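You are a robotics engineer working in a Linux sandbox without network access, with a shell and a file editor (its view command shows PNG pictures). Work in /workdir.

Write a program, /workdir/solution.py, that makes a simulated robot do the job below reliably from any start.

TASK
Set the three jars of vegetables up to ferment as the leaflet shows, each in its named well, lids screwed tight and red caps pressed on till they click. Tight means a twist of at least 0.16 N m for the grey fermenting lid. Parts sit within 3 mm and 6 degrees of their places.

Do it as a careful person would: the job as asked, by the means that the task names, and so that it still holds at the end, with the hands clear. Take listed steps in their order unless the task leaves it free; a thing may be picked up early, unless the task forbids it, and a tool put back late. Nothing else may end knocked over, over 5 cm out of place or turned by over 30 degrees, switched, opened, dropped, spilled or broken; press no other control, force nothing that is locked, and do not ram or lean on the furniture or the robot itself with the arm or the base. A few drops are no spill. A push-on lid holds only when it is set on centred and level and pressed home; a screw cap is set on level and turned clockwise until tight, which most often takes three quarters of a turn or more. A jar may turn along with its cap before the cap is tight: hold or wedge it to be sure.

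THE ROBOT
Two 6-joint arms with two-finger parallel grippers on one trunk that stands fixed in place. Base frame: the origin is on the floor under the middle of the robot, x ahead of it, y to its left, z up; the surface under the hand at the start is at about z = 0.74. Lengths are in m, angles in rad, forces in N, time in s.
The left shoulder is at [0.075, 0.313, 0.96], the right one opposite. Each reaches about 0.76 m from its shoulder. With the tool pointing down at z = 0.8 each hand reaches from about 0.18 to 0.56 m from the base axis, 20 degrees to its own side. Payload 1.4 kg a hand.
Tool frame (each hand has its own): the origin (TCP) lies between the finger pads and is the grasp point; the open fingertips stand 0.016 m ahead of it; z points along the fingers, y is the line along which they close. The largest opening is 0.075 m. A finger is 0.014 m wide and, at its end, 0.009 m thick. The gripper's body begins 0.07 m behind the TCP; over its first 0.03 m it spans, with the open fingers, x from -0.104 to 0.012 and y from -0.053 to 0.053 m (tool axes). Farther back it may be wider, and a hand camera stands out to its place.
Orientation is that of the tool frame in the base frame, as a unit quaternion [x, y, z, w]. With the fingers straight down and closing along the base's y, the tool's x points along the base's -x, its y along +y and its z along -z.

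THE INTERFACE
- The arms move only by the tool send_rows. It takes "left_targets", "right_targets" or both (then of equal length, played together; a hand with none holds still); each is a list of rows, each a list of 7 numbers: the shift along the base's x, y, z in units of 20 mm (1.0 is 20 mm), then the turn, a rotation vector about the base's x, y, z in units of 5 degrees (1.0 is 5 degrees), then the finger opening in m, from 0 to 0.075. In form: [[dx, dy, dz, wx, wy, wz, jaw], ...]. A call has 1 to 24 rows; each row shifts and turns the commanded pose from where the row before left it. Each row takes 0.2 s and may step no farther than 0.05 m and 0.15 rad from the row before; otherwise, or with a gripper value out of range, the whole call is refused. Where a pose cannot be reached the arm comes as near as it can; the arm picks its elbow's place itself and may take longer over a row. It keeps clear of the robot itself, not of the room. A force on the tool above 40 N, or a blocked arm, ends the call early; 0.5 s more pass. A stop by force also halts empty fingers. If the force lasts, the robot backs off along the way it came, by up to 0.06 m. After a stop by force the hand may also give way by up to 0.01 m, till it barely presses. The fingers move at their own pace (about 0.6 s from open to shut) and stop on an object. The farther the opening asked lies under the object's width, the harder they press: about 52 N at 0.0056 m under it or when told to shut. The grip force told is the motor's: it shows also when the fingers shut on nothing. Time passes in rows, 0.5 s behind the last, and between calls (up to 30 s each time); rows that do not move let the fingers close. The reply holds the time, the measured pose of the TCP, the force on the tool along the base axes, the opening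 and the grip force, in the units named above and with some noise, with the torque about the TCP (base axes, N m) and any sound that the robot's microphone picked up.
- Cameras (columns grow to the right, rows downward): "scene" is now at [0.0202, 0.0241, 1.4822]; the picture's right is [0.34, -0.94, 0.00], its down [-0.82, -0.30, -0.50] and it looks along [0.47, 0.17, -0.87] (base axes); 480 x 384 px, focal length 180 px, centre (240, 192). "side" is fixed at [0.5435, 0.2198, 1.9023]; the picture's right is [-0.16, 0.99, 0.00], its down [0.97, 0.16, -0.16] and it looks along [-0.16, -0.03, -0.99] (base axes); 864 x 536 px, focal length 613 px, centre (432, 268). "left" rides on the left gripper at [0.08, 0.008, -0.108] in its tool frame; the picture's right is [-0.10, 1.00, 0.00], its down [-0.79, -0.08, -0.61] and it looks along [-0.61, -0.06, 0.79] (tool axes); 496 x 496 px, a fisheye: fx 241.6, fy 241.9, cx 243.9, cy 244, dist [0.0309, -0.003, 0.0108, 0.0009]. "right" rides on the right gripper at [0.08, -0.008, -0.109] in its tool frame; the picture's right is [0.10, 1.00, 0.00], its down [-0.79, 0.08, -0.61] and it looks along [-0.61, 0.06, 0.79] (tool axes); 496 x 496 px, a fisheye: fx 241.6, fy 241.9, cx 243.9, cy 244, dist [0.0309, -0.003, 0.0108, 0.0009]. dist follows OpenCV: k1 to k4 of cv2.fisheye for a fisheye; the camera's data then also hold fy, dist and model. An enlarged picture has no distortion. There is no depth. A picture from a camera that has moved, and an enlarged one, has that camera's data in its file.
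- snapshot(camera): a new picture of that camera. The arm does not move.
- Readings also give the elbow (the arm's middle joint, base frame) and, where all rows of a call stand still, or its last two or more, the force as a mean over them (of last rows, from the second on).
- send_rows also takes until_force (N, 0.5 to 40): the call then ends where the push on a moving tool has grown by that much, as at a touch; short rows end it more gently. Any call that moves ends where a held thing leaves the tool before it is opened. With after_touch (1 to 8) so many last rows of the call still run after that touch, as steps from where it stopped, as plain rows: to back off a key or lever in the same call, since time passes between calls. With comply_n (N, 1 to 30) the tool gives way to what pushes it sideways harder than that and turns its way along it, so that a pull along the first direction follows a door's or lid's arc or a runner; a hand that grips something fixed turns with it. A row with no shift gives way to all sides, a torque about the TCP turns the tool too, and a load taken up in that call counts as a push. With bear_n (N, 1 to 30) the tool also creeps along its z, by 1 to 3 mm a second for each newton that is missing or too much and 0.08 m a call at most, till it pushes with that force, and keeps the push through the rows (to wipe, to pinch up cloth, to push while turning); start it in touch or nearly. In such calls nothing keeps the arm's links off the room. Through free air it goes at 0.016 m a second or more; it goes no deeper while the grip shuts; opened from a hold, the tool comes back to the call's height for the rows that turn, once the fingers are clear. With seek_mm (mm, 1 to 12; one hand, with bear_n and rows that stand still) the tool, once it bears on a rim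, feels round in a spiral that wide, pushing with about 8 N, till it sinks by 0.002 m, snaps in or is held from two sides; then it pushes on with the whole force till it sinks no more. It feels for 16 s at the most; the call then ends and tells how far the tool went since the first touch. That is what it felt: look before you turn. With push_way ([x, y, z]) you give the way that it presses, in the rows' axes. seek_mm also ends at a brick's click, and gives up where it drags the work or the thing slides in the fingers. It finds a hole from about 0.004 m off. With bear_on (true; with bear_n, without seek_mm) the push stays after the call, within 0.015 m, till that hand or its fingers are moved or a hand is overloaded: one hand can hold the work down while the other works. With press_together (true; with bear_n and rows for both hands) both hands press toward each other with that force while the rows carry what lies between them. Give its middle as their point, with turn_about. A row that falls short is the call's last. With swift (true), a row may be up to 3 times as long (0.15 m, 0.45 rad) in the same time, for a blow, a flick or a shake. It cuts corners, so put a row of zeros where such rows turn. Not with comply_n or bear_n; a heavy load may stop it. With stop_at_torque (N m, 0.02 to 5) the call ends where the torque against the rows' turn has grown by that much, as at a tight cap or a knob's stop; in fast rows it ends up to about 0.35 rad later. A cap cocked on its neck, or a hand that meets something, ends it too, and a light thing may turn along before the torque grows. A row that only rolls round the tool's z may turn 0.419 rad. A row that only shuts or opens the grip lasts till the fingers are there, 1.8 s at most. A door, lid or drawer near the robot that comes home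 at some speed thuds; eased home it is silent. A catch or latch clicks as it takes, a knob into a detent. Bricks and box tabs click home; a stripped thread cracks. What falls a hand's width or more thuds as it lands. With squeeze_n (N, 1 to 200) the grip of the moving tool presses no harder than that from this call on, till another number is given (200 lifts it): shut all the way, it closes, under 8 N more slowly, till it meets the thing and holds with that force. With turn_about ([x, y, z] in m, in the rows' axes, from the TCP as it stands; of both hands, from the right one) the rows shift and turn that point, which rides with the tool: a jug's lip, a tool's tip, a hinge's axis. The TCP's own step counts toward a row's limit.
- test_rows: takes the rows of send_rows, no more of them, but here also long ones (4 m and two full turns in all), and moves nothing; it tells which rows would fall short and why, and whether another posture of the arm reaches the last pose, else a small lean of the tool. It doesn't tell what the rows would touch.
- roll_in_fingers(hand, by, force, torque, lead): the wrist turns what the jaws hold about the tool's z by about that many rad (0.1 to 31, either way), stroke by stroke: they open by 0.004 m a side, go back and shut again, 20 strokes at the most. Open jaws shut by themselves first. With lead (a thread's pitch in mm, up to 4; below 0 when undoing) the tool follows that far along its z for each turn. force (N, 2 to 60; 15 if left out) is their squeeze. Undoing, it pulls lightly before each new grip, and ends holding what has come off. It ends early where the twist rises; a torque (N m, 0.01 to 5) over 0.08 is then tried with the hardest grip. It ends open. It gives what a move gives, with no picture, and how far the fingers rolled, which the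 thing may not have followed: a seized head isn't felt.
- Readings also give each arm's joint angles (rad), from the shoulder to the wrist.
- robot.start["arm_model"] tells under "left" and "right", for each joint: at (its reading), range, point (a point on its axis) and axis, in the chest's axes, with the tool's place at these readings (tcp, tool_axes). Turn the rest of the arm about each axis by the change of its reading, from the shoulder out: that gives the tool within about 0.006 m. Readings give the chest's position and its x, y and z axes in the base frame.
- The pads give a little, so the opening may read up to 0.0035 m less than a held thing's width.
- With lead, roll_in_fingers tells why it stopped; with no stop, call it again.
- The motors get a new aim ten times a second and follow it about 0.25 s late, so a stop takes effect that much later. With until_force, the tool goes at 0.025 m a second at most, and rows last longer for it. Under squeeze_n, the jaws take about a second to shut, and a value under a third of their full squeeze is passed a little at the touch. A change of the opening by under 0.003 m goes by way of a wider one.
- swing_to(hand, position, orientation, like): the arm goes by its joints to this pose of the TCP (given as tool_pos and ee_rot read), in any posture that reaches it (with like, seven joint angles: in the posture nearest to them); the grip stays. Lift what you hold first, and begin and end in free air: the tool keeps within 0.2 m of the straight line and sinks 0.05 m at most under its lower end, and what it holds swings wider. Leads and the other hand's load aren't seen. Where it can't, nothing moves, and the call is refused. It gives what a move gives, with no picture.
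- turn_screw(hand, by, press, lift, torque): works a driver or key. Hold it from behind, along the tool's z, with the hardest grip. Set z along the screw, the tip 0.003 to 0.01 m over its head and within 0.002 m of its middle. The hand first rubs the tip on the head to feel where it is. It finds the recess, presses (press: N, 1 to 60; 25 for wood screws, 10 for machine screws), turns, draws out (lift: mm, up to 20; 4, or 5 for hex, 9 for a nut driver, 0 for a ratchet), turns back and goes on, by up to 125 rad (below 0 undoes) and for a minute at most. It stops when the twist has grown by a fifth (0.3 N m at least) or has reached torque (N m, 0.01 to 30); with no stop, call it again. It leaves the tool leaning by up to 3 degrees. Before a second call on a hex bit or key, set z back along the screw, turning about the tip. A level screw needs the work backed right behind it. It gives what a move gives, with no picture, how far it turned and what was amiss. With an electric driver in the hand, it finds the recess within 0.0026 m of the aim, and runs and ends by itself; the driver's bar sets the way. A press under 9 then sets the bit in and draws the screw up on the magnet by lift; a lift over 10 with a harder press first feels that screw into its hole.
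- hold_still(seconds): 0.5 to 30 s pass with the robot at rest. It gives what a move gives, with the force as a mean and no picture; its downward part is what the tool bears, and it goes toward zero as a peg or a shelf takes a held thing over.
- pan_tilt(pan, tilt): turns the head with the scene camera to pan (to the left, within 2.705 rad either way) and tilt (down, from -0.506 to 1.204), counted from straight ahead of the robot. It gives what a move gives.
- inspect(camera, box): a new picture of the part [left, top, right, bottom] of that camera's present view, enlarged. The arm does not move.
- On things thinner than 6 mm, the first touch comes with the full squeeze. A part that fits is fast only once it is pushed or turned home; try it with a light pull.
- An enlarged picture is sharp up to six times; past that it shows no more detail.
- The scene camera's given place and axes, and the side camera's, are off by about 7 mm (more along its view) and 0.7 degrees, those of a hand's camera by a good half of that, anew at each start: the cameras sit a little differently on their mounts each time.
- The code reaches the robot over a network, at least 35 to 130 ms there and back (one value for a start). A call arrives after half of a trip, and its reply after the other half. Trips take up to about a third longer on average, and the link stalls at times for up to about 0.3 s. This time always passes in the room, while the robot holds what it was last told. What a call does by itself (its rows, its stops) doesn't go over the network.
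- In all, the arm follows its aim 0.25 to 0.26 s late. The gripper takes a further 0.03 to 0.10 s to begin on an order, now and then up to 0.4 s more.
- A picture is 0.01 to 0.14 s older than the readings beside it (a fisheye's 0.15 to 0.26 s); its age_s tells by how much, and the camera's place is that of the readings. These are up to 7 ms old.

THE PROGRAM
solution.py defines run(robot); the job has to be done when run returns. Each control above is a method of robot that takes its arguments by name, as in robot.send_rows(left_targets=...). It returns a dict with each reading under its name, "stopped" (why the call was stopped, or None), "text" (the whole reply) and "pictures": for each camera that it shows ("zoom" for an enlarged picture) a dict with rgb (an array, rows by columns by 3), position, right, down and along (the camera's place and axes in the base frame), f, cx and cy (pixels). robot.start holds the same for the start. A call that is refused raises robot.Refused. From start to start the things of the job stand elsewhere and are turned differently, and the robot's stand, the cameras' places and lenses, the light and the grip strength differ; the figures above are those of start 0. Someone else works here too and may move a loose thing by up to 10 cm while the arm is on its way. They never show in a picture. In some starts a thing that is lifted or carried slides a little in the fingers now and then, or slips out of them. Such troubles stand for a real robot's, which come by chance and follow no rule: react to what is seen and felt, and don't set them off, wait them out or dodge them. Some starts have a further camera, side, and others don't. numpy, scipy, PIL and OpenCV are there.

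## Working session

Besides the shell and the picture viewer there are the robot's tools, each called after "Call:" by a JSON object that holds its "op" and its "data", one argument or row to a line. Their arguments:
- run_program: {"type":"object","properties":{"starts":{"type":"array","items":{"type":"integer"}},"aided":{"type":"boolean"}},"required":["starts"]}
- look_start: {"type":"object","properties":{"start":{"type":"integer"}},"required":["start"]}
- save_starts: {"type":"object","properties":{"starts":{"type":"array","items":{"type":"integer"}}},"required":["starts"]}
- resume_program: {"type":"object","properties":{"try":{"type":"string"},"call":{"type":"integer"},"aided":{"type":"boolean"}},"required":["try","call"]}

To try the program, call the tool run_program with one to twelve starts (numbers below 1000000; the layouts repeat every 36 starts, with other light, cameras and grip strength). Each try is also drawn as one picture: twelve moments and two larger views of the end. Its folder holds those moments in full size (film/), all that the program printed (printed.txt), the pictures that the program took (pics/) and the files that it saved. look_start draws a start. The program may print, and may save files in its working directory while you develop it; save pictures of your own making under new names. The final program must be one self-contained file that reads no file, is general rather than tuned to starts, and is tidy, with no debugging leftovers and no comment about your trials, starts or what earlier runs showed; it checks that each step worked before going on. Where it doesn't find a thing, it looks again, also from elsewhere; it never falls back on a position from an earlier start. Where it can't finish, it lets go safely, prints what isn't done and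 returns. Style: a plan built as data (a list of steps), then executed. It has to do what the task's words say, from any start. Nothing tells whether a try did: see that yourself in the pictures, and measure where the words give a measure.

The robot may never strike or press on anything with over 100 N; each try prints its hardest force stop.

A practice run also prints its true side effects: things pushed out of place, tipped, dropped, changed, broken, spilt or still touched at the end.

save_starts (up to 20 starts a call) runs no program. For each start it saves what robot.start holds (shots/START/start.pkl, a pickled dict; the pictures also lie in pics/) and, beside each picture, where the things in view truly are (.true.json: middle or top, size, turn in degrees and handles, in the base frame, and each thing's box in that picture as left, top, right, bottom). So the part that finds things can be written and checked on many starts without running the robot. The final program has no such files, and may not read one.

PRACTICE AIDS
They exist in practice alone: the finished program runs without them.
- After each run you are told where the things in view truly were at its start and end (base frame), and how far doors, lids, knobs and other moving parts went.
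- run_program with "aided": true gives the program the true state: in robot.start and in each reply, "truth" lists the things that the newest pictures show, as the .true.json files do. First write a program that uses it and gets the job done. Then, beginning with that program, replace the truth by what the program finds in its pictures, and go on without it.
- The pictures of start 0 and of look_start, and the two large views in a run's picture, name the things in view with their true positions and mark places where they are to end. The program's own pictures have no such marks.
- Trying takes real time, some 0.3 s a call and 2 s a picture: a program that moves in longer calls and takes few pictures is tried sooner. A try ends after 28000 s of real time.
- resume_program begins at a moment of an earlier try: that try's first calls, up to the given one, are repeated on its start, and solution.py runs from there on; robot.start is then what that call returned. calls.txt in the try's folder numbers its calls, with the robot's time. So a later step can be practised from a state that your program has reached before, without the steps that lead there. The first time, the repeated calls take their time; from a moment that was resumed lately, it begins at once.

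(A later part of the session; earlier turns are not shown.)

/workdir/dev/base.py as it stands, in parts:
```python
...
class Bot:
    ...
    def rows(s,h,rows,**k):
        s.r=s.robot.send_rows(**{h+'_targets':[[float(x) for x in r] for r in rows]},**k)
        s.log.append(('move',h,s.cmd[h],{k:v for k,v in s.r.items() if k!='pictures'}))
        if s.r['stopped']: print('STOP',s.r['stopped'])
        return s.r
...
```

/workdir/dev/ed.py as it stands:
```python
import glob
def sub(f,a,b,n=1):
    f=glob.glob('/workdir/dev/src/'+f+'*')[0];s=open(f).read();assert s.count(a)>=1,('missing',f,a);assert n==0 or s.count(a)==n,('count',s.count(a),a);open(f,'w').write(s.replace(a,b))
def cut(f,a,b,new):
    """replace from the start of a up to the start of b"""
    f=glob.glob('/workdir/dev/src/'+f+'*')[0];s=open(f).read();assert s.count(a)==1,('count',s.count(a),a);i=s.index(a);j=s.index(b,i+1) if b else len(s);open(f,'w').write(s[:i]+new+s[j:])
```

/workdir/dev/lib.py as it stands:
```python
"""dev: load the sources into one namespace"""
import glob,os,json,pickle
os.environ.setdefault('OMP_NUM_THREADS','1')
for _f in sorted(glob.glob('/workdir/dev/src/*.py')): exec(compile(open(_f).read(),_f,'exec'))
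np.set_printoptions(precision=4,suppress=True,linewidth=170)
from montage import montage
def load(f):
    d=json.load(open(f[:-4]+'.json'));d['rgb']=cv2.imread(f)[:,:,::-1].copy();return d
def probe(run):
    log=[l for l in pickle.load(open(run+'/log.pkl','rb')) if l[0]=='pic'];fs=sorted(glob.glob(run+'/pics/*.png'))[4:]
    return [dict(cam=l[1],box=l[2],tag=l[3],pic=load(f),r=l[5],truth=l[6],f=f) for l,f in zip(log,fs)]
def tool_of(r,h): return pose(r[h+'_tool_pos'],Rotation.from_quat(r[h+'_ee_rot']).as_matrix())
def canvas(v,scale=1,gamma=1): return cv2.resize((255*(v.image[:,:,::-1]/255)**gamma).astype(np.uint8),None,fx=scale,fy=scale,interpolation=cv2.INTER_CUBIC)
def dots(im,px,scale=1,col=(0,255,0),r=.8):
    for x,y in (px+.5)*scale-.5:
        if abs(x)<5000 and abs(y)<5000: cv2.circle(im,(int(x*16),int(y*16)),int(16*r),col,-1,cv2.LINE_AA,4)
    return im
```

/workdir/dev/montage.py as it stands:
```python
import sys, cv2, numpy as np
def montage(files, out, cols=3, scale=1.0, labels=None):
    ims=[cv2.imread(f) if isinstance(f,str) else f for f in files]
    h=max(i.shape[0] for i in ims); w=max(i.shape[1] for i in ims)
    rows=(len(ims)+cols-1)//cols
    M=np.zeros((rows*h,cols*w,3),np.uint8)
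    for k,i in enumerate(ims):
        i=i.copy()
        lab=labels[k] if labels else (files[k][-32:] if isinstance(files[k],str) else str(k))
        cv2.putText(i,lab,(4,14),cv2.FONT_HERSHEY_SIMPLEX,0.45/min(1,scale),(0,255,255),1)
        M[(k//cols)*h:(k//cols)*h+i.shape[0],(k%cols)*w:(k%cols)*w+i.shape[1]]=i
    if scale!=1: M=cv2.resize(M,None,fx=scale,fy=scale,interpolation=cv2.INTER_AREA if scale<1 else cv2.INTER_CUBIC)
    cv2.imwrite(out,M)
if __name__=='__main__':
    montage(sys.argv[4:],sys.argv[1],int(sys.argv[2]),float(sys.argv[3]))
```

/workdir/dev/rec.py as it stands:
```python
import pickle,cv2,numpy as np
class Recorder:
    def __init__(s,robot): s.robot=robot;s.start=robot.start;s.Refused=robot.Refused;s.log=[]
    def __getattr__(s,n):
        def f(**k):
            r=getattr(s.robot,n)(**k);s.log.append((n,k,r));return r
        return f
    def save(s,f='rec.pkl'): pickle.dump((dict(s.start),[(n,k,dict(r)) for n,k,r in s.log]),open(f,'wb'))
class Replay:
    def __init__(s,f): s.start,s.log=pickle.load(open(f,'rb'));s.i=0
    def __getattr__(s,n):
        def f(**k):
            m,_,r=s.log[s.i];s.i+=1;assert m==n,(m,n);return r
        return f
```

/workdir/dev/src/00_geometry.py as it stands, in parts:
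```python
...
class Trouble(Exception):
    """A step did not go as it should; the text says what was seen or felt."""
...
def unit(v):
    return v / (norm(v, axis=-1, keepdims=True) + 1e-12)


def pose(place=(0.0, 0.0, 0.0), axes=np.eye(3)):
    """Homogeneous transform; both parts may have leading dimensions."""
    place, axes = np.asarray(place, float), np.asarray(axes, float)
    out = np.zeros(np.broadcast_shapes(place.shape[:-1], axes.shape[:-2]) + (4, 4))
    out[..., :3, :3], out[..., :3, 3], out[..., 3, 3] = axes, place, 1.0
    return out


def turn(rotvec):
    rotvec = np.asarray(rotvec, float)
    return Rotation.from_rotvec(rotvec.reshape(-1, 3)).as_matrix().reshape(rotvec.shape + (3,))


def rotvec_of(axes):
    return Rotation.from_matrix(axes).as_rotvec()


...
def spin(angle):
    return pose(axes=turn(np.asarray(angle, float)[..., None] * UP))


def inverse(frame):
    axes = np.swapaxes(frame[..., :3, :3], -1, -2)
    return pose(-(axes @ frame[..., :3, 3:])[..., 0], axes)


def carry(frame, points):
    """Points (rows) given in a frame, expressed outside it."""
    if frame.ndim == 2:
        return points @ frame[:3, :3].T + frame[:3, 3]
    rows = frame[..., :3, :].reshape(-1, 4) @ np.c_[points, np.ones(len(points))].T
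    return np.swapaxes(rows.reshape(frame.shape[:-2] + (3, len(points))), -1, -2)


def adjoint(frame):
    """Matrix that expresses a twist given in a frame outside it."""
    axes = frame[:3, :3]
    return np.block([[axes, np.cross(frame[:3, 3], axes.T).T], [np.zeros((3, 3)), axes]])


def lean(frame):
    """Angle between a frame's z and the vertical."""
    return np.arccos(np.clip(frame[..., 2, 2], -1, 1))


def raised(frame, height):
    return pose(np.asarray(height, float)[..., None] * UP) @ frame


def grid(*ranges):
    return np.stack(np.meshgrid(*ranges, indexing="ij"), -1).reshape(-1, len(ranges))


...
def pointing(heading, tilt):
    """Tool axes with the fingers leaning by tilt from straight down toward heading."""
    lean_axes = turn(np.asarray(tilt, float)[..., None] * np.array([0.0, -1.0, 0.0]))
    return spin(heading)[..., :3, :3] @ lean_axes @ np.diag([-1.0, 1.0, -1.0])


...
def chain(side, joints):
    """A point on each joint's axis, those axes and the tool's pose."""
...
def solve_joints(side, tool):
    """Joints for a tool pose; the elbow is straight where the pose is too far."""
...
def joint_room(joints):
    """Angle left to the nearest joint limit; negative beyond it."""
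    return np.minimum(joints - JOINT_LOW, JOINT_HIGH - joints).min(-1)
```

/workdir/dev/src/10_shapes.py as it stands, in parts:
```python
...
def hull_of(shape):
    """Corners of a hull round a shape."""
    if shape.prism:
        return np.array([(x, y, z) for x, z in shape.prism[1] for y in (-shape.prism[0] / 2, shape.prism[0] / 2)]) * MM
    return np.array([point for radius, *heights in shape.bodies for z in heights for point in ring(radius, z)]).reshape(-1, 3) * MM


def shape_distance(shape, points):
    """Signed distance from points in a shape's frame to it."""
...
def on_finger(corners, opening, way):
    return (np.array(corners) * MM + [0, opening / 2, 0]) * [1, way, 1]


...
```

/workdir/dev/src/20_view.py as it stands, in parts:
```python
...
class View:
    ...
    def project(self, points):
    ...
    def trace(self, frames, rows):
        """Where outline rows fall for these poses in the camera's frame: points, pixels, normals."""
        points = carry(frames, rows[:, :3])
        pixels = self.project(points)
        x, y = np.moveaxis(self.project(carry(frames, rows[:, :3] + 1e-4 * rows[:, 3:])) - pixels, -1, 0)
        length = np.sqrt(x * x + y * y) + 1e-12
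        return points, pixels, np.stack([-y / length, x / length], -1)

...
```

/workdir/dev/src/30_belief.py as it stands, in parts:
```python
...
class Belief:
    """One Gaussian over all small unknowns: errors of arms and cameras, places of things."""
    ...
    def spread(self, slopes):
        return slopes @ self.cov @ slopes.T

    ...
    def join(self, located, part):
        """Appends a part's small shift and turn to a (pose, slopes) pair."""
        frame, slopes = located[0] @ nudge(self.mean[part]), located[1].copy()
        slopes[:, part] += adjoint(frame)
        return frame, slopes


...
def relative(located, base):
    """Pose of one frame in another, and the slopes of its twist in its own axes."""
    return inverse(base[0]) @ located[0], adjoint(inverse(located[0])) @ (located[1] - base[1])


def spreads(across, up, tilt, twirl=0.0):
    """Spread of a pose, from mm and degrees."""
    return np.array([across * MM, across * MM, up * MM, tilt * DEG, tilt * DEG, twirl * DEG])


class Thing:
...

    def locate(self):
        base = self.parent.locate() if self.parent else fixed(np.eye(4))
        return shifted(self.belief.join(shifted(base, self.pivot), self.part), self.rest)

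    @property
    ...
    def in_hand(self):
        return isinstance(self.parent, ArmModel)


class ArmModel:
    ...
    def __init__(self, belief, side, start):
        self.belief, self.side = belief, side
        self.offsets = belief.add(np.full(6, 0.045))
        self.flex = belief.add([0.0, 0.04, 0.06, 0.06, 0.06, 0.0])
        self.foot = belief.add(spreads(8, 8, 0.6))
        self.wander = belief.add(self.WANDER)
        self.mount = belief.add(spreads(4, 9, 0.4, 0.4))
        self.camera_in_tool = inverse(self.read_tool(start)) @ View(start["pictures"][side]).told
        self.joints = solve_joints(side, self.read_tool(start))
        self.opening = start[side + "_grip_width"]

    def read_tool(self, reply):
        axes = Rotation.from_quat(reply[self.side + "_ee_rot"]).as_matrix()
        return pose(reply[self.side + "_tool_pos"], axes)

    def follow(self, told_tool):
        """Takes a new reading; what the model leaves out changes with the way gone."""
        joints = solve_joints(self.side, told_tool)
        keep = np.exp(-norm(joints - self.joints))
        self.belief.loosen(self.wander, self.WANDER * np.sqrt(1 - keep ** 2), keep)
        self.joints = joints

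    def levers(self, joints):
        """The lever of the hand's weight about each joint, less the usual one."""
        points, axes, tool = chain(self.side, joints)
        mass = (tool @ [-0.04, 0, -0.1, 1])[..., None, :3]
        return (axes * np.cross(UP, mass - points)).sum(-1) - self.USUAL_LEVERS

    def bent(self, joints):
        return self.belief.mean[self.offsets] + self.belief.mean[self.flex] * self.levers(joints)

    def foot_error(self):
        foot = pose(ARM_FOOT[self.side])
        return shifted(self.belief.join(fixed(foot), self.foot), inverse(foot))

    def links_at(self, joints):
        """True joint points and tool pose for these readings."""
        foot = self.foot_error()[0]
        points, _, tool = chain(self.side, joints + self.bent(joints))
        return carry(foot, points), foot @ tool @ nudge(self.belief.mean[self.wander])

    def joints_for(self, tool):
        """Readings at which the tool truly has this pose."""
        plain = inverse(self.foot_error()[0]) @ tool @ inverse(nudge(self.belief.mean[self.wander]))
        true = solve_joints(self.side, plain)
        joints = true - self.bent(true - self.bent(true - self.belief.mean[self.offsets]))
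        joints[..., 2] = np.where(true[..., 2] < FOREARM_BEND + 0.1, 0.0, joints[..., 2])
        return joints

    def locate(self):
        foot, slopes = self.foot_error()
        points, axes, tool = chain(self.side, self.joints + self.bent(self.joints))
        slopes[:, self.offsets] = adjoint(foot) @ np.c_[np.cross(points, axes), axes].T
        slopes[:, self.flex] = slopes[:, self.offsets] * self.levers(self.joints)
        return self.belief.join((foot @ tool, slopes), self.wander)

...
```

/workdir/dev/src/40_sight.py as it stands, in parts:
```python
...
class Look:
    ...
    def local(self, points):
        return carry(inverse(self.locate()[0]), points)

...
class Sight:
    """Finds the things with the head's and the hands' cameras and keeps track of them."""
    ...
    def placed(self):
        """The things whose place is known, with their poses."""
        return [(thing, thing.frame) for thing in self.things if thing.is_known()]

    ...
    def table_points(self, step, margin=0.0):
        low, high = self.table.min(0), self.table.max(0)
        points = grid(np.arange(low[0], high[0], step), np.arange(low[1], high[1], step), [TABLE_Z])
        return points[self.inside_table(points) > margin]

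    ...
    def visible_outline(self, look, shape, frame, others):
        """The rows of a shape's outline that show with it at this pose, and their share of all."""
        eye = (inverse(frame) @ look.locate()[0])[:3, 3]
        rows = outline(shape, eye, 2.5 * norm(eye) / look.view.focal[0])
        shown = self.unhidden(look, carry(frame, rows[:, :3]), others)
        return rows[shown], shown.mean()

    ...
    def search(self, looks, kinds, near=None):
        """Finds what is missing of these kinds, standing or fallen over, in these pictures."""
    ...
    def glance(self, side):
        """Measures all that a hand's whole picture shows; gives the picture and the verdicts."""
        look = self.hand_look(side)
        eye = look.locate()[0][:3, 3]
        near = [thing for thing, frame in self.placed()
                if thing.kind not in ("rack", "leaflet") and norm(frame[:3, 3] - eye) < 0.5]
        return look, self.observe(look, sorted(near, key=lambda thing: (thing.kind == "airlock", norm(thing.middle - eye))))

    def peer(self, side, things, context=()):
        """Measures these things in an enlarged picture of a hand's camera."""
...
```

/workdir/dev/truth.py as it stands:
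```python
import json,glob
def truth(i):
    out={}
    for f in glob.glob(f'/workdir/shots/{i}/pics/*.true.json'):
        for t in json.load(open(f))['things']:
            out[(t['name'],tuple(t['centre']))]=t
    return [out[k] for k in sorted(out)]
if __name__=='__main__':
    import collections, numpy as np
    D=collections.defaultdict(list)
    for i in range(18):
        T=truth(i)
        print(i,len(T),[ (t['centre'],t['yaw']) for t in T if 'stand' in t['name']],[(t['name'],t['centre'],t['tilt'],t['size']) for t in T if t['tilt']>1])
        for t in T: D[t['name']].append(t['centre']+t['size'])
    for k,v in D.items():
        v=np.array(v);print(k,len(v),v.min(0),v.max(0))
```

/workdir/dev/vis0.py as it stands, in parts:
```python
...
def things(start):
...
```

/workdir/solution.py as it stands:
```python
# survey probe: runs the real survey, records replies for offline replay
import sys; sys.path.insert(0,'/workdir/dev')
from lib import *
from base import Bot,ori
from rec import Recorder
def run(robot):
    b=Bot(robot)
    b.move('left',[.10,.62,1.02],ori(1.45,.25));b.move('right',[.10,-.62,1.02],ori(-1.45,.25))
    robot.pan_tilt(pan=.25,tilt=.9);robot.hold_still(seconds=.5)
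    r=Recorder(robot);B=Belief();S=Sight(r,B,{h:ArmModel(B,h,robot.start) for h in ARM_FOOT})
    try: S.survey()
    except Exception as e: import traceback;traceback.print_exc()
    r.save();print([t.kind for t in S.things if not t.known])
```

```bash
cd /workdir/dev/src && cat > 50_arm.py <<'E'
# ---------------------------------------------------------------------------- moving

WIDE_OPEN = 0.075


class Arm(ArmModel):
    """Drives one arm, leading each joint by as much as its friction holds it back."""

    FRICTION = np.array([0.07, 0.2, 0.08, 0.45, 0.5, 0.45]) * DEG

    def __init__(self, robot, belief, side):
        super().__init__(belief, side, robot.start)
        self.robot, self.reply = robot, robot.start
        self.aim = self.read_tool(robot.start)
        self.sag, self.sense = np.zeros(6), np.zeros(6)
        self.jaw, self.held = WIDE_OPEN, None
        self.aim_lost = self.parked = False

    def send(self, aims, **options):
        """Sends the commanded pose through these poses; gives the reason if it was stopped."""
        for first in range(0, len(aims), 24):
            poses = np.concatenate([[self.aim], aims[first:first + 24]])
            turns = rotvec_of(poses[1:, :3, :3] @ np.swapaxes(poses[:-1, :3, :3], 1, 2))
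            rows = np.c_[np.diff(poses[:, :3, 3], axis=0) / 0.02, turns / (5 * DEG), np.full(len(turns), self.jaw)]
            self.reply = self.robot.send_rows(**{self.side + "_targets": rows.tolist()}, **options)
            self.aim, self.opening = poses[-1], self.reply[self.side + "_grip_width"]
            self.follow(self.read_tool(self.reply))
            if self.reply["stopped"]:
                self.aim, self.aim_lost = chain(self.side, self.joints + self.sag)[2], True
                return self.reply["stopped"]
        return None

    def grip(self, jaw, **options):
        self.jaw = float(jaw)
        self.send([self.aim], **options)

    def paced(self, corners, pace):
        """Joints row by row along these corners, starting and ending gently."""
        corners = np.array([self.joints, *corners])
        fine = np.concatenate([np.linspace(a, b, 12, endpoint=False) for a, b in zip(corners, corners[1:])] + [corners[-1:]])
        shifts = norm(np.diff(chain(self.side, fine)[2][:, :3, 3], axis=0), axis=1)
        rows = np.r_[0, np.cumsum(np.maximum(shifts / pace, abs(np.diff(fine, axis=0)).sum(1) / min(5 * pace, 0.13)))]
        count = int(np.ceil(rows[-1] + 1.5))
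        weights = np.minimum(np.minimum(0.45 * np.arange(1, count + 1), 0.25 * np.arange(count, 0, -1) ** 1.3), 1.0)
        while weights.sum() < rows[-1]:
            weights = np.insert(weights, len(weights) // 2, 1.0)
        marks = np.cumsum(weights) / weights.sum() * rows[-1]
        return np.stack([np.interp(marks, rows, column) for column in fine.T], 1)

    def drive(self, path, free=True, **options):
        """Plays joints row by row; in free air, what is left over corrects the later commands."""
        resting, command, commands = self.joints, solve_joints(self.side, self.aim), []
        for joints in path:
            ahead = joints - resting
            moves = (abs(ahead) > 0.25 * self.FRICTION) | (ahead * self.sense > 1e-5)
            self.sense = np.where(moves, np.sign(ahead), self.sense)
            resting = np.where(moves, joints, resting)
            command = np.where(moves, joints + self.sag + self.FRICTION * self.sense, command)
            commands.append(command)
        moved = resting != self.joints
        stopped = self.send(chain(self.side, np.array(commands + [command]))[2], **options)
        self.parked = False
        if free and not stopped:
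            if self.aim_lost:
                self.aim = chain(self.side, self.joints + self.sag + self.FRICTION * self.sense)[2]
                self.aim_lost = False
            else:
                self.sag += 0.7 * moved * (resting - self.joints).clip(-0.02, 0.02)
        return stopped

    def travel(self, corners, pace=0.04):
        stopped = self.drive(self.paced(corners, pace))
        if stopped:
            raise Trouble(f"the {self.side} arm was stopped on its way: {stopped}")

    def line_to(self, tool):
        """Joints along the straight way to a true tool pose."""
        here = self.frame
        shares = np.linspace(0, 1, 5)[1:, None]
        axes = turn(shares * rotvec_of(tool[:3, :3] @ here[:3, :3].T)) @ here[:3, :3]
        corners = self.joints_for(pose(here[:3, 3] + shares * (tool - here)[:3, 3], axes))
        if joint_room(corners).min() < -0.08:
            raise Trouble(f"the {self.side} arm does not reach")
        return corners

    def glide(self, tool, pace=0.012, free=True, **options):
        """Moves straight to a true tool pose; gives the reason if it was stopped."""
        return self.drive(self.paced(self.line_to(tool), pace), free, **options)

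    def shift(self, way, point, free=True):
        """Shifts a point of the tool a little with the stiff joints alone; the wrist stays put."""
        points, axes, tool = chain(self.side, self.joints + self.bent(self.joints))
        slopes = np.cross(axes[:3], carry(tool, point) - points[:3])
        step = np.linalg.solve(slopes @ slopes.T + 0.03 ** 2 * np.eye(3), slopes @ way)
        return self.drive([self.joints + np.r_[step, 0, 0, 0]], free)

    def settle(self, tool, point, within=0.4 * MM):
        """Corrects until a point of the tool is where this pose would have it; gives what is left."""
        if norm(rotvec_of(tool[:3, :3] @ self.frame[:3, :3].T)) > 1.2 * DEG:
            self.glide(tool)
        for _ in range(4):
            miss = carry(tool, point) - carry(self.frame, point)
            if norm(miss * [1, 1, 0.6]) < within:
                break
            self.shift(miss, point)
        return norm(carry(tool, point) - carry(self.frame, point))

    def doubt(self, joints):
        """How far off the tool may be at these joints."""
        frame, slopes = self.locate(joints)
        return np.sqrt(np.trace(self.belief.spread((adjoint(inverse(frame)) @ slopes)[:3])))


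E
cat > 60_planner.py <<'E'
# ---------------------------------------------------------------------------- planning

GRASP_POINT = np.array([0.0, 0.0, 0.011])
# Balls (x, y, z, radius) in mm that fill out a finger, and the rest of the hand with its camera.
FINGER_BALLS = ((3, 3.5, 12.5, 3.5), (-3, 3.5, 12.5, 3.5), (2.5, 4, 3, 4), (-6, 4, 3, 4), (-14, 4, 3, 4), (2, 4.5, -9, 4.5),
                (-11, 4.5, -9, 4.5), (-24, 4.5, -9, 4.5), (0, 7, -22, 7), (-19, 7, -22, 7), (-39, 6, -22, 6), (-3, 10, -36, 10),
                (-25, 10, -36, 10), (-47, 9, -36, 9), (-68, 7, -36, 7), (-7, 15, -52, 15), (-35, 15, -52, 15),
                (-64, 14, -54, 14), (-93, 12, -56, 12))
HAND_BALLS = (*((x, y, -74, 18) for x in (-88, -60, -32, -5) for y in (-38, -13, 13, 38)), (-44, 0, -110, 31), (-44, 0, -140, 31),
              (-44, 0, -175, 36), (5, 0, -122, 14), (30, 0, -122, 12), (55, 0, -122, 12), (83, 0, -123, 18))


@dataclass(frozen=True)
class Part:
    """How one kind of part is held and where it goes; heights are in the frame of what it goes onto."""
    onto: str
    width: float       # between the fingers
    grasp: float       # height of the grasp point on the part
    mouth: float       # where its foot first meets what it goes onto
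    release: float     # where its foot is when it is let go
    seat: float        # where its foot ends up
    leeway: float      # how freely the hand may lean while it fits the part

    @property
    def opening(self):
        return min(self.width + 0.02, WIDE_OPEN)


PARTS = {
    "jar": Part("well", 0.0573, 0.074, 0.0177, 0.0, 0.0, 40 * DEG),
    "weight": Part("jar", 0.0137, 0.025, 0.105, 0.079, 0.072, 20 * DEG),
    "lid": Part("jar", 0.0594, 0.009, 0.105, 0.095, 0.092, 15 * DEG),
    "airlock": Part("lid", 0.0338, 0.054, 0.028, 0.010, 0.010, 18 * DEG),
    "float": Part("airlock", 0.021, 0.026, 0.068, 0.051, 0.023, 40 * DEG),
    "cap": Part("airlock", 0.0408, 0.0085, 0.068, 0.060, 0.060, 20 * DEG),
}
TILTS = np.arange(-60, 81, 5) * DEG
BEST_TILT = 14 * DEG


def held_at(kind, heading, tilt):
    """The tool's pose in the frame of a part that it holds."""
    return pose([0, 0, PARTS[kind].grasp], pointing(heading, tilt)) @ pose(-GRASP_POINT)


def hover_height(thing):
    """How far over its grasp the open hand is clear of a thing."""
    return max(thing.shape.height - PARTS[thing.kind].grasp, 0.016) + 0.024


@dataclass
class Move:
    """One carrying of a part: by which arm, held how, and to which spot of the table, if not home."""
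    cost: float
    arm: Arm
    thing: Thing
    grasp: np.ndarray
    spot: np.ndarray = None


class Planner:
    """Chooses grasps and ways that reach and keep clear of all that is known."""

    FAR = 0.06

    def __init__(self, sight):
        self.sight = sight

    def obstacles(self, *but):
        return [(thing.shape, frame) for thing, frame in self.sight.placed()
                if thing not in but and thing.kind != "well" and not thing.in_hand()]

    def gaps(self, arm, joints, opening, obstacles, load=None):
        """The least room round hand, arm and load at each of these joints."""
        links, tool = arm.links_at(joints)
        fingers, hand = np.array(FINGER_BALLS), np.array(HAND_BALLS) * MM
        load = np.zeros((0, 3)) if load is None else load
        centres = np.r_[on_finger(fingers[:, :3], opening, 1), on_finger(fingers[:, :3], opening, -1), hand[:, :3], load]
        motor = links[:, 4] + 0.06 * chain(arm.side, joints)[1][:, 4]
        forearm = np.linspace(links[:, 3], links[:, 2], 7, axis=1)
        centres = np.concatenate([carry(tool, centres), motor[:, None], forearm], 1)
        radii = np.r_[np.tile(fingers[:, 3] * MM, 2), hand[:, 3], np.zeros(len(load)), np.full(8, 0.037)]
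        at_tips = np.r_[np.tile(fingers[:, 2] > 0, 2), np.zeros(len(radii) - 2 * len(fingers))]
        far_edge = self.sight.table[np.argsort(self.sight.table[:, 0])[2:]]
        wall = np.interp(centres[..., 1], *far_edge[np.argsort(far_edge[:, 1])].T[::-1]) + 0.01 - centres[..., 0]
        room = (np.minimum(centres[..., 2] - TABLE_Z + 0.008 * at_tips, wall) - radii).clip(None, self.FAR)
        for shape, frame in obstacles:
            hull = carry(frame, hull_of(shape))
            low, high = hull.min(0) - self.FAR, hull.max(0) + self.FAR
            near = (centres[..., 2] < high[2]) & (abs(centres[..., 0] - (low[0] + high[0]) / 2) < (high[0] - low[0]) / 2) \
                & (abs(centres[..., 1] - (low[1] + high[1]) / 2) < (high[1] - low[1]) / 2)
            distance = shape_distance(shape, carry(inverse(frame), centres[near])) - radii[np.nonzero(near)[1]]
            room[near] = np.minimum(room[near], distance)
        return room.min(1)

    def costs(self, arm, tools, heights, opening, obstacles):
        """What it costs to have the tool at these poses and these heights over them; inf where it can't."""
        joints = arm.joints_for(raised(tools[..., None, :, :], heights))
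        room = joint_room(joints).min(-1)
        cost = 6 * (0.15 - room).clip(0) + 0.12 * abs(joints[..., 0, 4:]).sum(-1)
        cost[room < 0] = np.inf
        able = np.isfinite(cost)
        if able.any():
            gap = self.gaps(arm, joints[able].reshape(-1, 6), opening, obstacles).reshape(-1, len(heights)).min(1)
            cost[able] += np.where(gap > 1.5 * MM, 1.5 * (1 - gap / 0.012).clip(0) ** 2, np.inf)
        return cost

    def headings(self, arm, frame):
        """Headings round a part, in its frame, from which the fingers close level."""
        if lean(frame) > 1:
            return np.arctan2(frame[2, 1], frame[2, 0]) + np.array([0, np.pi])
        away = frame[:3, :3].T @ (frame[:3, 3] - ARM_FOOT[arm.side])
        return np.arctan2(away[1], away[0]) + np.radians([0, 7, -7, *range(15, 136, 15), *range(-15, -136, -15)])

    def grasps(self, arm, thing, frame, tilts=TILTS):
        """For each tilt, the cost and the grasp that are best to take a thing from this pose or leave it there."""
        grasps = held_at(thing.kind, self.headings(arm, frame)[None], tilts[:, None])
        heights = np.linspace(0, hover_height(thing), 3)
        cost = self.costs(arm, frame @ grasps, heights, PARTS[thing.kind].opening, self.obstacles(thing))
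        best = np.arange(len(tilts)), cost.argmin(1)
        return cost[best] + ((tilts - BEST_TILT) / (70 * DEG)) ** 2, grasps[best]

    def fittings(self, arm, thing, base, tilts=TILTS):
        """For each tilt, the cost and the grasp that are best to fit a part onto its base."""
        part = PARTS[thing.kind]
        grasps = held_at(thing.kind, self.headings(arm, base.frame)[None], tilts[:, None])
        low = max(part.release, part.mouth - part.grasp + 0.014)
        heights = np.array([low, (low + part.mouth) / 2 + 0.012, part.mouth + 0.025])
        cost = self.costs(arm, base.frame @ grasps, heights, min(part.width + 0.012, WIDE_OPEN), self.obstacles(thing))
        best = np.arange(len(tilts)), cost.argmin(1)
        return cost[best] + ((tilts - BEST_TILT) / part.leeway) ** 2, grasps[best]

    def free_spots(self, thing, taker, giver):
        """Free spots of the table, those first that both arms reach most easily."""
        spots = self.sight.table_points(0.015, 0.05)
        room = np.min([shape_distance(shape, carry(inverse(frame), spots + 0.01 * UP))
                       for shape, frame in self.obstacles(thing)], 0) - thing.shape.bodies[-1][0] * MM
        reach = [norm((spots - ARM_FOOT[arm.side])[:, :2], axis=1) for arm in (taker, giver)]
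        cost = 25 * (0.07 - room).clip(0) + 6 * (abs(reach[0] - 0.41) - 0.07).clip(0) + 3 * (reach[1] - 0.5).clip(0)
        chosen = []
        for index in np.argsort(cost):
            if room[index] > 0.022 and len(chosen) < 8 and all(norm(spots[index] - spot) > 0.05 for spot in chosen):
                chosen.append(spots[index])
        return chosen

    def best_move(self, things, base):
        """The easiest next move toward having one of these like things on the base."""
        arms = list(self.sight.arms.values())
        fits = {arm: self.fittings(arm, things[0], base)[0] for arm in arms}
        taker = min(arms, key=lambda arm: fits[arm].min())
        moves, picks = [], {}
        for thing, arm in itertools.product(things, arms):
            cost, grasps = picks[thing, arm] = self.grasps(arm, thing, thing.frame)
            best = (cost + fits[arm]).argmin()
            moves.append(Move(cost[best] + fits[arm][best], arm, thing, grasps[best]))
        detour = 1.0 + 0.6 * (things[0].kind == "airlock")
        for (thing, arm), (cost, grasps) in sorted(picks.items(), key=lambda pick: pick[1][0].min()):
            if cost.min() + detour + fits[taker].min() < min(move.cost for move in moves):
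                for spot in self.free_spots(thing, taker, arm):
                    onward = (self.grasps(taker, thing, pose(spot))[0] + fits[taker]).min()
                    there = cost + self.grasps(arm, thing, pose(spot))[0]
                    moves.append(Move(there.min() + detour + onward, arm, thing, grasps[there.argmin()], spot))
        return min(moves, key=lambda move: move.cost)

    def route(self, arm, goal):
        """Corners of a way to these joints that keeps clear, rising and drawing in as needed."""
        obstacles, load = self.obstacles(), None
        if arm.held:
            load = carry(inverse(arm.frame) @ arm.held.frame, hull_of(arm.held.shape))
        ends = np.array([arm.joints, goal])
        end_gaps = self.gaps(arm, ends, arm.opening, obstacles, load)
        end_tools = arm.links_at(ends)[1]
        wanted = 0.022 + min(1.5 * arm.doubt(goal), 0.03)

        def lack(start, end):
            joints = np.linspace(start, end, int(abs(end - start).max() / 0.035) + 3)
            tools = arm.links_at(joints)[1]
            gone = norm(tools[:, None, :3, 3] - end_tools[:, :3, 3], axis=2)
            need = np.minimum((end_gaps - 0.002 + 0.2 * gone).min(1), wanted)
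            spill = 0.0
            if arm.held and arm.held.kind == "jar":
                spill = 0.1 * (lean(tools @ inverse(arm.frame) @ arm.held.frame).max() - 0.2)
            return max((need - self.gaps(arm, joints, arm.opening, obstacles, load)).max(), spill, 0.0)

        def lifts(end, tool):
            inward = unit((ARM_FOOT[arm.side] - tool[:3, 3]) * [1, 1, 0])
            steps = grid([0.03, 0.06, 0.1, 0.14, 0.19], [0, 0.05, 0.1, 0.17]) @ np.array([UP, inward])
            joints = arm.joints_for(pose(steps) @ tool)
            able = joint_room(joints) > 0.02
            return [(0.0, 0.0, end)] + [(lack(end, lift), norm(step), lift) for lift, step in zip(joints[able], steps[able])]

        pairs = itertools.product(*(lifts(end, tool) for end, tool in zip(ends, end_tools)))
        best = np.inf, None
        for up, down in sorted(pairs, key=lambda pair: 50 * max(pair[0][0], pair[1][0]) + pair[0][1] + pair[1][1]):
            if max(up[0], down[0]) < best[0]:
                best = min(best, (max(up[0], down[0], lack(up[2], down[2])), [up[2], down[2], goal]), key=lambda way: way[0])
            if best[0] < 0.001:
                break
        if best[0] > 0.016:
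            raise Trouble(f"the {arm.side} arm finds no clear way")
        return best[1]


E
cat > 70_job.py <<'E'
# ---------------------------------------------------------------------------- the job

class Moved(Trouble):
    """Something is not where it was; the step is planned anew."""


class Worker:
    """Carries out the steps of the plan, checking each by sight and by feel."""

    def __init__(self, robot):
        self.robot, belief = robot, Belief()
        self.arms = {side: Arm(robot, belief, side) for side in ARM_FOOT}
        self.sight = Sight(robot, belief, self.arms)
        self.planner = Planner(self.sight)
        self.stacks = {name: {} for name in VEGETABLES}

    # ---- getting about

    @staticmethod
    def park_joints(arm):
        way = np.sign(ARM_FOOT[arm.side][1])
        return solve_joints(arm.side, pose([0.1, 0.62 * way, 1.02], pointing(1.45 * way, 0.25)))

    def park(self, arm):
        if not arm.parked:
            goal = self.park_joints(arm)
            arm.travel([goal] if self.sight.table is None else self.planner.route(arm, goal))
            arm.parked = True

    def survey(self):
        for arm in self.arms.values():
            self.park(arm)
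        if self.sight.table is None:
            self.robot.pan_tilt(pan=0.25, tilt=0.9)
            self.robot.hold_still(seconds=0.5)
        self.sight.survey()

    def go_over(self, arm, aim):
        """Takes a hand to the pose aim(), pausing higher up for a look while its place is vague."""
        for other in self.arms.values():
            if other is not arm:
                self.park(other)
        for height in (0.1, 0.05):
            if arm.doubt(arm.joints_for(aim())) - self.sight.common_doubt() > 0.004 or arm.side not in self.sight.aimed:
                inward = unit((ARM_FOOT[arm.side] - aim()[:3, 3]) * [1, 1, 0])
                stops = arm.joints_for(pose(height * UP + np.arange(0, 0.2, 0.02)[:, None] * inward) @ aim())
                stops = stops[joint_room(stops) > 0.05]
                if len(stops):
                    arm.travel(self.planner.route(arm, stops[0]))
                    self.sight.glance(arm.side)
        arm.travel(self.planner.route(arm, arm.joints_for(aim())))

    def check_round(self, arm, thing, context=()):
        """Makes sure from where the hand hovers that a thing is there, and measures it closely."""
        before = thing.middle
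        look, verdicts = self.sight.glance(arm.side)
        closely = self.sight.peer(arm.side, [thing] + ([arm.held] if arm.held else []), context)
        if not closely[thing] and not (verdicts.get(thing) and closely[thing] is None):
            if thing.parent is None:
                thing.known = False
                self.sight.search([look], [thing.kind], before)
            raise Moved(f"the {thing.kind} is not where it was")
        return norm(thing.middle - before)

    # ---- taking and leaving

    def pick(self, move):
        arm, thing, part = move.arm, move.thing, PARTS[move.thing.kind]

        def grasp(height=0.0):
            return raised(thing.frame @ move.grasp, height)

        arm.jaw = WIDE_OPEN if arm.side not in self.sight.aimed else part.opening
        self.go_over(arm, lambda: grasp(hover_height(thing)))
        if arm.jaw != part.opening:
            arm.grip(part.opening)
        if self.check_round(arm, thing) > 0.012:
            raise Moved(f"the {thing.kind} has shifted")
        arm.settle(grasp(hover_height(thing)), GRASP_POINT, 1.5 * MM)
        if arm.glide(grasp(0.003)):
            raise Trouble(f"the hand met something over the {thing.kind}")
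        if self.sight.peer(arm.side, [thing])[thing] is False:
            raise Moved(f"the {thing.kind} is not between the fingers")
        arm.settle(grasp(), GRASP_POINT, 0.7 * MM)
        arm.grip(0.0)
        if abs(arm.opening - part.width + 0.001) > 0.004:
            raise Trouble(f"the fingers shut to {arm.opening:.4f} m on the {thing.kind}")
        self.take_up(arm, thing)
        if arm.glide(raised(arm.frame, 0.025)):
            raise Trouble(f"the {thing.kind} did not come up")

    @staticmethod
    def take_up(arm, thing):
        """Notes that a thing now rides with the hand, squared up between the pads."""
        seat = inverse(arm.frame) @ thing.frame
        axis = seat[:3, 2]
        square = turn(np.cross(axis, unit(axis * [1, 0, 1]))) @ seat[:3, :3]
        point = carry(seat, PARTS[thing.kind].grasp * UP) * [1, 0, 1]
        seat = pose(point, square) @ pose(-PARTS[thing.kind].grasp * UP)
        thing.put(arm, seat, np.array([1.2 * MM, 0.4 * MM, 1.2 * MM, 0.6 * DEG, 2 * DEG, 0.6 * DEG]),
                  np.array([5 * MM, 0.3 * MM, 5 * MM, 0.5 * DEG, 8 * DEG, 0.5 * DEG]), point)
        arm.held = thing

    def holding_for(self, arm, base, grasp):
        """A function that gives the tool pose which has the held part's foot so high on base()."""
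        def tool(height):
            seat = inverse(arm.frame) @ arm.held.frame
            mismatch = (grasp @ seat)[:2, :2]
            twirl = np.arctan2(mismatch[1, 0] - mismatch[0, 1], np.trace(mismatch))
            return base() @ pose(height * UP) @ spin(twirl) @ inverse(seat)
        return tool

    @staticmethod
    def foot_of(arm):
        return (inverse(arm.frame) @ arm.held.frame)[:3, 3]

    @staticmethod
    def tilt_of(arm):
        axis = (inverse(arm.frame) @ arm.held.frame)[:3, 2]
        return np.array([np.arctan2(-axis[0], -axis[2])])

    def let_go(self, arm, wider, rise):
        thing, arm.held = arm.held, None
        arm.grip(min(PARTS[thing.kind].width + wider, WIDE_OPEN))
        arm.glide(raised(arm.frame, rise))

    def set_on_table(self, arm, spot):
        thing = arm.held
        grasp = self.planner.grasps(arm, thing, pose(spot), self.tilt_of(arm))[1][0]
        tool = self.holding_for(arm, lambda: pose(spot), grasp)
        self.go_over(arm, lambda: tool(0.02))
        self.sight.glance(arm.side)
        self.sight.peer(arm.side, [thing])
        arm.glide(tool(0.003))
        arm.settle(tool(0.003), self.foot_of(arm), 0.7 * MM)
        arm.glide(tool(-0.001), 0.004, free=False)
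        self.sight.lay(thing, pose([*thing.frame[:2, 3], TABLE_Z]), 2)
        self.let_go(arm, 0.02, hover_height(thing))
        if not self.sight.peer(arm.side, [thing])[thing]:
            thing.known = False
            raise Moved(f"the {thing.kind} does not stand where it was set")

    # ---- fitting

    def line_up(self, arm, base, tool):
        """Brings the held part's foot just over the mouth of its base."""
        thing, over = arm.held, PARTS[arm.held.kind].mouth + 0.004
        arm.glide(tool(over))
        for _ in range(3):
            before = carry(tool(over), self.foot_of(arm))
            self.sight.peer(arm.side, [base, thing])
            miss = norm(carry(tool(over) - arm.frame, self.foot_of(arm)))
            arm.settle(tool(over), self.foot_of(arm))
            if miss < 2 * MM:
                break

    def fit(self, arm, base):
        thing, part = arm.held, PARTS[arm.held.kind]
        grasp = self.planner.fittings(arm, thing, base, self.tilt_of(arm))[1][0]
        tool = self.holding_for(arm, lambda: base.frame, grasp)
        self.go_over(arm, lambda: tool(part.mouth + 0.025))
        self.check_round(arm, base)
        self.line_up(arm, base, tool)
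        self.dev_finish(arm, base, tool)

    def carry_out(self, step):
        stack = self.stacks[step.vegetable]
        onto = PARTS[step.kind].onto
        base = self.sight.one("well", step.vegetable) if onto == "well" else stack[onto]
        while step.kind not in stack:
            loose = [thing for thing in self.sight.all(step.kind)
                     if thing.known and thing.parent is None and thing.colour in (step.kind, step.vegetable)]
            move = self.planner.best_move(loose, base)
            self.pick(move)
            if move.spot is None:
                self.fit(move.arm, base)
                stack[step.kind] = move.thing
            else:
                self.set_on_table(move.arm, move.spot)


@dataclass(frozen=True)
class Step:
    kind: str
    vegetable: str


def make_plan():
    """The leaflet's steps in its order, each for the three jars."""
    return [Step(kind, vegetable) for kind in PARTS for vegetable in VEGETABLES]
E
cd ..; python3 - <<'E'
from ed import *
sub('30','''    def locate(self):
        foot, slopes = self.foot_error()
        points, axes, tool = chain(self.side, self.joints + self.bent(self.joints))
''','''    def locate(self, joints=None):
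        joints = self.joints if joints is None else joints
        foot, slopes = self.foot_error()
        points, axes, tool = chain(self.side, joints + self.bent(joints))
''')
sub('30','slopes[:, self.offsets] * self.levers(self.joints)','slopes[:, self.offsets] * self.levers(joints)')
sub('50','''    def doubt(self, joints):
        """How far off the tool may be at these joints."""
        frame, slopes = self.locate(joints)
        return np.sqrt(np.trace(self.belief.spread((adjoint(inverse(frame)) @ slopes)[:3])))
''','''    def doubt(self, joints, thing):
        """How far off the tool may be at these joints, against a thing."""
        return np.sqrt(np.trace(self.belief.spread(relative(self.locate(joints), thing.locate())[1][:3])))
''')
sub('60','min(1.5 * arm.doubt(goal), 0.03)','(0.0 if arm.side in self.sight.aimed else 0.03)')
sub('70','def go_over(self, arm, aim):','def go_over(self, arm, aim, thing=None):')
sub('70','if arm.doubt(arm.joints_for(aim())) - self.sight.common_doubt() > 0.004 or arm.side not in self.sight.aimed:','if thing and arm.doubt(arm.joints_for(aim()), thing) > 0.006:')
sub('70','lambda: grasp(hover_height(thing)))','lambda: grasp(hover_height(thing)), thing)')
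sub('70','lambda: tool(part.mouth + 0.025))','lambda: tool(part.mouth + 0.025), base)')
sub('70','            before = carry(tool(over), self.foot_of(arm))\n','')
E
cat > p1.py <<'E'
# offline planner test on truth layouts (missing 2 lids, 1 cap); rack/leaflet guessed
from c2 import *
import sys,time
from rec import Replay
r=Replay('../runs/011_start5/rec.pkl');W=Worker(r);W.sight.survey()
for a in W.arms.values(): a.joints=W.park_joints(a)
S=W.sight;S.aimed={'left','right'}
for step in make_plan():
    st=W.stacks[step.vegetable];part=PARTS[step.kind];base=S.one('well',step.vegetable) if part.onto=='well' else st[part.onto]
    while step.kind not in st:
        t0=time.time();m=W.planner.best_move([t for t in S.all(step.kind) if t.parent is None and t.colour in(step.kind,step.vegetable)],base);t1=time.time();a=m.arm;t=m.thing
        tool=t.frame@m.grasp;g=a.joints_for(raised(tool,hover_height(t)));rt=W.planner.route(a,g);a.joints=a.joints_for(tool);p0=t.middle;W.take_up(a,t);a.joints=a.joints_for(raised(tool,.025));tl=W.tilt_of(a)
        if m.spot is None: c,gr=W.planner.fittings(a,t,base,tl);f=W.holding_for(a,lambda:base.frame,gr[0]);g2=a.joints_for(f(part.mouth+.025))
        else: c,gr=W.planner.grasps(a,t,pose(m.spot),tl);f=W.holding_for(a,lambda:pose(m.spot),gr[0]);g2=a.joints_for(f(.02))
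        rt2=W.planner.route(a,g2);n=len(a.paced(rt2,.04));a.joints=g2;a.held=None
        print(step.kind,step.vegetable,a.side,p0[:2].round(2),'cost %.2f tilt %.0f'%(m.cost,tl[0]/DEG),m.spot,(g[4:]/DEG).round(),(g2[4:]/DEG).round(),'z',chain(a.side,np.array(rt2))[2][:,2,3].round(2),n,'t %.1f %.1f'%(t1-t0,time.time()-t1))
        if m.spot is None: t.put(base,pose([0,0,part.seat]),np.zeros(6),np.zeros(6));st[step.kind]=t
        else: S.lay(t,pose(m.spot),2)
E
python3 p1.py
```

```text
jar kraut left [0.3  0.59] cost 0.00 tilt 15 None [0. 0.] [ 0. -0.] z [0.85 0.91 0.88] 21 t 0.1 0.7
jar beet left [0.53 0.64] cost 0.21 tilt 30 None [0. 0.] [0. 0.] z [0.88 0.88 0.88] 32 t 0.1 0.7
jar carrot left [0.41 0.53] cost 0.00 tilt 15 None [0. 0.] [0. 0.] z [0.85 1.02 0.88] 29 t 0.1 1.0
weight kraut left [0.29 0.39] cost 0.15 tilt 15 None [-0. -0.] [ 0. -0.] z [0.86 0.95 0.92] 22 t 0.2 0.8
weight beet left [0.29 0.46] cost 0.15 tilt 15 None [-0. -0.] [ 0. -0.] z [0.86 0.98 0.92] 25 t 0.2 0.8
weight carrot left [0.37 0.68] cost 0.15 tilt 15 None [0. 0.] [ 0. -0.] z [0.8  0.95 0.92] 26 t 0.1 0.5
lid kraut left [0.41 0.41] cost 0.01 tilt 15 None [-0. -0.] [ 0. -0.] z [0.78 1.   0.9 ] 23 t 0.3 0.7
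lid beet left [0.47 0.07] cost 0.09 tilt 15 None [-8. 29.] [ 0. -0.] z [0.81 0.96 0.9 ] 25 t 0.3 0.7
lid carrot left [0.48 0.19] cost 0.13 tilt 15 None [-11.  44.] [ 0. -0.] z [0.78 1.   0.9 ] 28 t 0.2 1.0
airlock kraut left [ 0.31 -0.17] cost 0.00 tilt 15 None [0. 0.] [ 0. -0.] z [0.83 0.96 0.96] 29 t 0.4 0.6
airlock beet right [ 0.4  -0.27] cost 1.45 tilt 35 None [-0. -0.] [0. 0.] z [0.83 0.96 0.96] 35 t 0.2 0.5
airlock carrot right [ 0.39 -0.08] cost 3.37 tilt -35 [ 0.2442 -0.2076  0.74  ] [-45.  45.] [0. 0.] z [0.89 0.85 0.82] 43 t 1.5 0.9
airlock carrot left [ 0.24 -0.21] cost 0.12 tilt 20 None [-0.  0.] [ 0. -0.] z [0.83 0.96 0.96] 20 t 0.1 0.5
float kraut left [ 0.24 -0.12] cost 0.11 tilt 10 None [0. 0.] [ 0. -0.] z [0.9  1.04 0.98] 31 t 0.3 1.2
float beet left [ 0.38 -0.12] cost 0.12 tilt 15 None [0. 0.] [ 0. -0.] z [0.8  1.01 0.98] 25 t 0.3 0.4
float carrot right [ 0.51 -0.27] cost 0.16 tilt 20 None [0. 0.] [ 0. -0.] z [0.8  1.01 0.98] 25 t 0.1 0.5
cap kraut left [0.26 0.06] cost 0.02 tilt 15 None [0. 0.] [ 0. -0.] z [0.88 0.99 0.96] 25 t 0.3 1.0
cap beet right [ 0.31 -0.29] cost 1.05 tilt 10 [ 0.2442 -0.1176  0.74  ] [0. 0.] [-0.  0.] z [0.78 0.81 0.78] 12 t 1.0 0.5
cap beet left [ 0.24 -0.12] cost 0.02 tilt 15 None [ 0. -0.] [ 0. -0.] z [0.78 1.06 0.96] 28 t 0.2 0.9
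cap carrot right [ 0.61 -0.1 ] cost 0.36 tilt 25 None [0. 0.] [0. 0.] z [0.81 0.99 0.96] 25 t 0.2 0.8
```

```bash
cd /workdir/dev; cat > harness.py <<'E'
"""dev wrapper: logging, overlays, checkpoints"""
import sys,time,traceback,io
from lib import *
LOG=open('log.txt','w',buffering=1)
def log(*a): print(*a,file=LOG)
def f1(v,k=1e3): return '['+' '.join('%.1f'%(x*k) for x in np.ravel(v))+']'
class Counter:
    def __init__(s,robot,n=0): s.robot=robot;s.start=robot.start;s.Refused=robot.Refused;s.n=n;s.truth={};s.last=None
    def __getattr__(s,n):
        if n.startswith('__'): raise AttributeError(n)
        def f(**k):
            r=getattr(s.robot,n)(**k);s.n+=1;s.last=r
            if r.get('truth') and r.get('pictures'): s.truth=r['truth']
            t=r.get('text','')
            for line in t.split('\n'):
                if any(w in line.lower() for w in('sound','click','thud','crack','heard','stopped','short','reach')): log('   TEXT',s.n,line[:300])
            return r
        return f
class Pick(pickle.Pickler):
    def persistent_id(s,o): return 'robot' if isinstance(o,Counter) else None
    def reducer_override(s,o):
        if isinstance(o,View): return (object.__new__,(View,),{k:v for k,v in o.__dict__.items() if k in('focal','centre','fisheye','told','size')})
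        return NotImplemented
def dump(o,f): Pick(open(f,'wb')).dump(o)
def undump(f,robot):
    u=pickle.Unpickler(open(f,'rb'));u.persistent_load=lambda i:robot;return u.load()
def overlay(S,look,scale=1,only=None):
    im=canvas(look.view,scale,.8);m=cv2.resize(look.view.open,None,fx=scale,fy=scale)<128;im[m]=im[m]*.75;P=S.placed()
    for t,F in P:
        if (only and t not in only) or t.kind in('rack','leaflet') and only: continue
        r=S.visible_outline(look,t.shape,F,[e for e in P if e[0] is not t])[0]
        if len(r): dots(im,look.view.project(look.local(carry(F,r[::2,:3]))),scale,r=.6)
    return im
def wrap(cls,name):
    def deco(f):
        old=getattr(cls,name);setattr(cls,name,lambda s,*a,**k:f(old,s,*a,**k))
    return deco
os.makedirs('ov',exist_ok=True)
NOTE=[]
@wrap(Sight,'absorb')
def _(old,s,look,seen,slopes,fit,*a):
    NOTE.append(fit);return old(s,look,seen,slopes,fit,*a)
def true_of(s,t):
    c=[x for x in (s.robot.truth or []) if x['name'].split()[-1]==t.kind and norm(np.array(x['centre'])-t.middle)<.03]
    return min(c,key=lambda x:norm(np.array(x['centre'])-t.middle)) if c else None
@wrap(Sight,'observe')
def _(old,s,look,things):
    out=[];m=s.measure
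    def meas(look,t,placed):
        NOTE.clear();v=m(look,t,placed)
        if v is not None:
            e=f'{t.kind[:3]}:'+('MISS' if not v else '%.2f'%NOTE[-1].share)
            if v and (len(things)<5 or norm(NOTE[-1].twist[:3])>.003): e+=f1(t.frame[:3,:3]@NOTE[-1].twist[:3])
            out.append(e)
        return v
    s.measure=meas
    try: v=old(s,look,things)
    finally: del s.measure
    tr=''
    if len(things)<5:
        for t in things:
            x=true_of(s,t)
            if x: tr+=f" {t.kind[:3]}-true{f1(t.middle-x['centre'])} lean {lean(t.frame)/DEG:.1f}/{x['tilt']}"
    log(f'  look {s.robot.n}',' '.join(out),tr)
    cv2.imwrite(f'ov/{s.robot.n:04d}.jpg',overlay(s,look,1,things if len(things)<5 else None));return v
@wrap(Arm,'drive')
def _(old,s,path,free=True,**k):
    st=old(s,path,free,**k);T=chain(s.side,np.array([path[-1],s.joints]))[2];r=s.reply
    log(f"  drv {s.robot.n} {s.side[0]} n{len(path)} at{f1(s.frame[:3,3])} miss{f1((T[1]-T[0])[:3,3])} dq{f1((s.joints-path[-1])/DEG,1)} F{f1(r[s.side+'_wrist_force'],1)} Tz {r[s.side+'_torque'][2]:.2f} w {s.opening*1e3:.1f}",'' if free else 'contact',st or '');return st
@wrap(Arm,'grip')
def _(old,s,*a,**k):
    p=s.frame;r=old(s,*a,**k);log(f"  grip {s.robot.n} {a} -> {s.opening*1e3:.1f} f {s.reply[s.side+'_finger_force']} moved{f1((s.frame-p)[:3,3])}");return r
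@wrap(Worker,'pick')
def _(old,s,m):
    z=m.grasp[:3,2];log(f'PICK {m.thing.kind} {m.arm.side} at{f1(m.thing.middle)} cost {m.cost:.2f} tilt {np.arccos(-z[2])/DEG:.0f} spot {m.spot}');return old(s,m)
@wrap(Worker,'carry_out')
def _(old,s,step):
    dump(s,f'ck_{s.robot.n:04d}.pkl');log(f'STEP {step} call {s.robot.n} cpu {time.process_time():.0f} wall {time.time()-T0:.0f}');return old(s,step)
T0=time.time()
def start(robot,ck=None):
    if ck is None: return Worker(Counter(robot))
    return undump(ck,Counter(robot,int(ck[-8:-4])))
E
cat > x1.py <<'E'
import sys; sys.path.insert(0,'/workdir/dev')
from harness import *
def height_on(thing,base): return (inverse(base.frame)@thing.frame)[2,3]
def dev_finish(self,arm,base,tool):
    thing,part=arm.held,PARTS[arm.held.kind]
    if thing.kind=='lid':
        for h in (.102,.099,.096,.093):
            arm.glide(tool(h),.004,free=False);log('h',h,height_on(thing,base))
        self.sight.peer(arm.side,[base,thing]);dump(self,f'ck_{self.robot.n:04d}.pkl')
        T=tool(.093);c=pose(base.frame[:3,3])
        for a in np.arange(1,7)*15*DEG:
            arm.drive(arm.paced(arm.joints_for(c@spin(np.array([-a]))@inverse(c)@T),.02),free=False);log('a',a/DEG,height_on(thing,base))
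        self.sight.peer(arm.side,[base,thing]);raise Trouble('end')
    for attempt in range(3):
        entered=max(part.mouth-.006,part.release)
        arm.glide(tool(entered),.004,free=False);log('entered',entered,height_on(thing,base))
        if height_on(thing,base)<entered+.0025: break
        self.sight.peer(arm.side,[base,thing]);self.line_up(arm,base,tool)
    else: raise Trouble('blocked')
    arm.glide(tool(part.release),.006,free=False);log('release',height_on(thing,base))
    thing.put(base,pose(part.seat*UP),spreads(.8,1 if thing.kind=='jar' else 3,.4),spreads(2,5,3))
    self.let_go(arm,.012 if thing.kind=='jar' else .005,hover_height(thing)+.01)
    log(self.sight.peer(arm.side,[thing],[base]),height_on(thing,base))
Worker.dev_finish=dev_finish
def run(robot):
    W=start(robot)
    try:
        W.survey()
        for step in make_plan(): W.carry_out(step)
    except Exception as e: log(traceback.format_exc());print(repr(e))
E
cp x1.py ../solution.py
```

```text
(no output)
```

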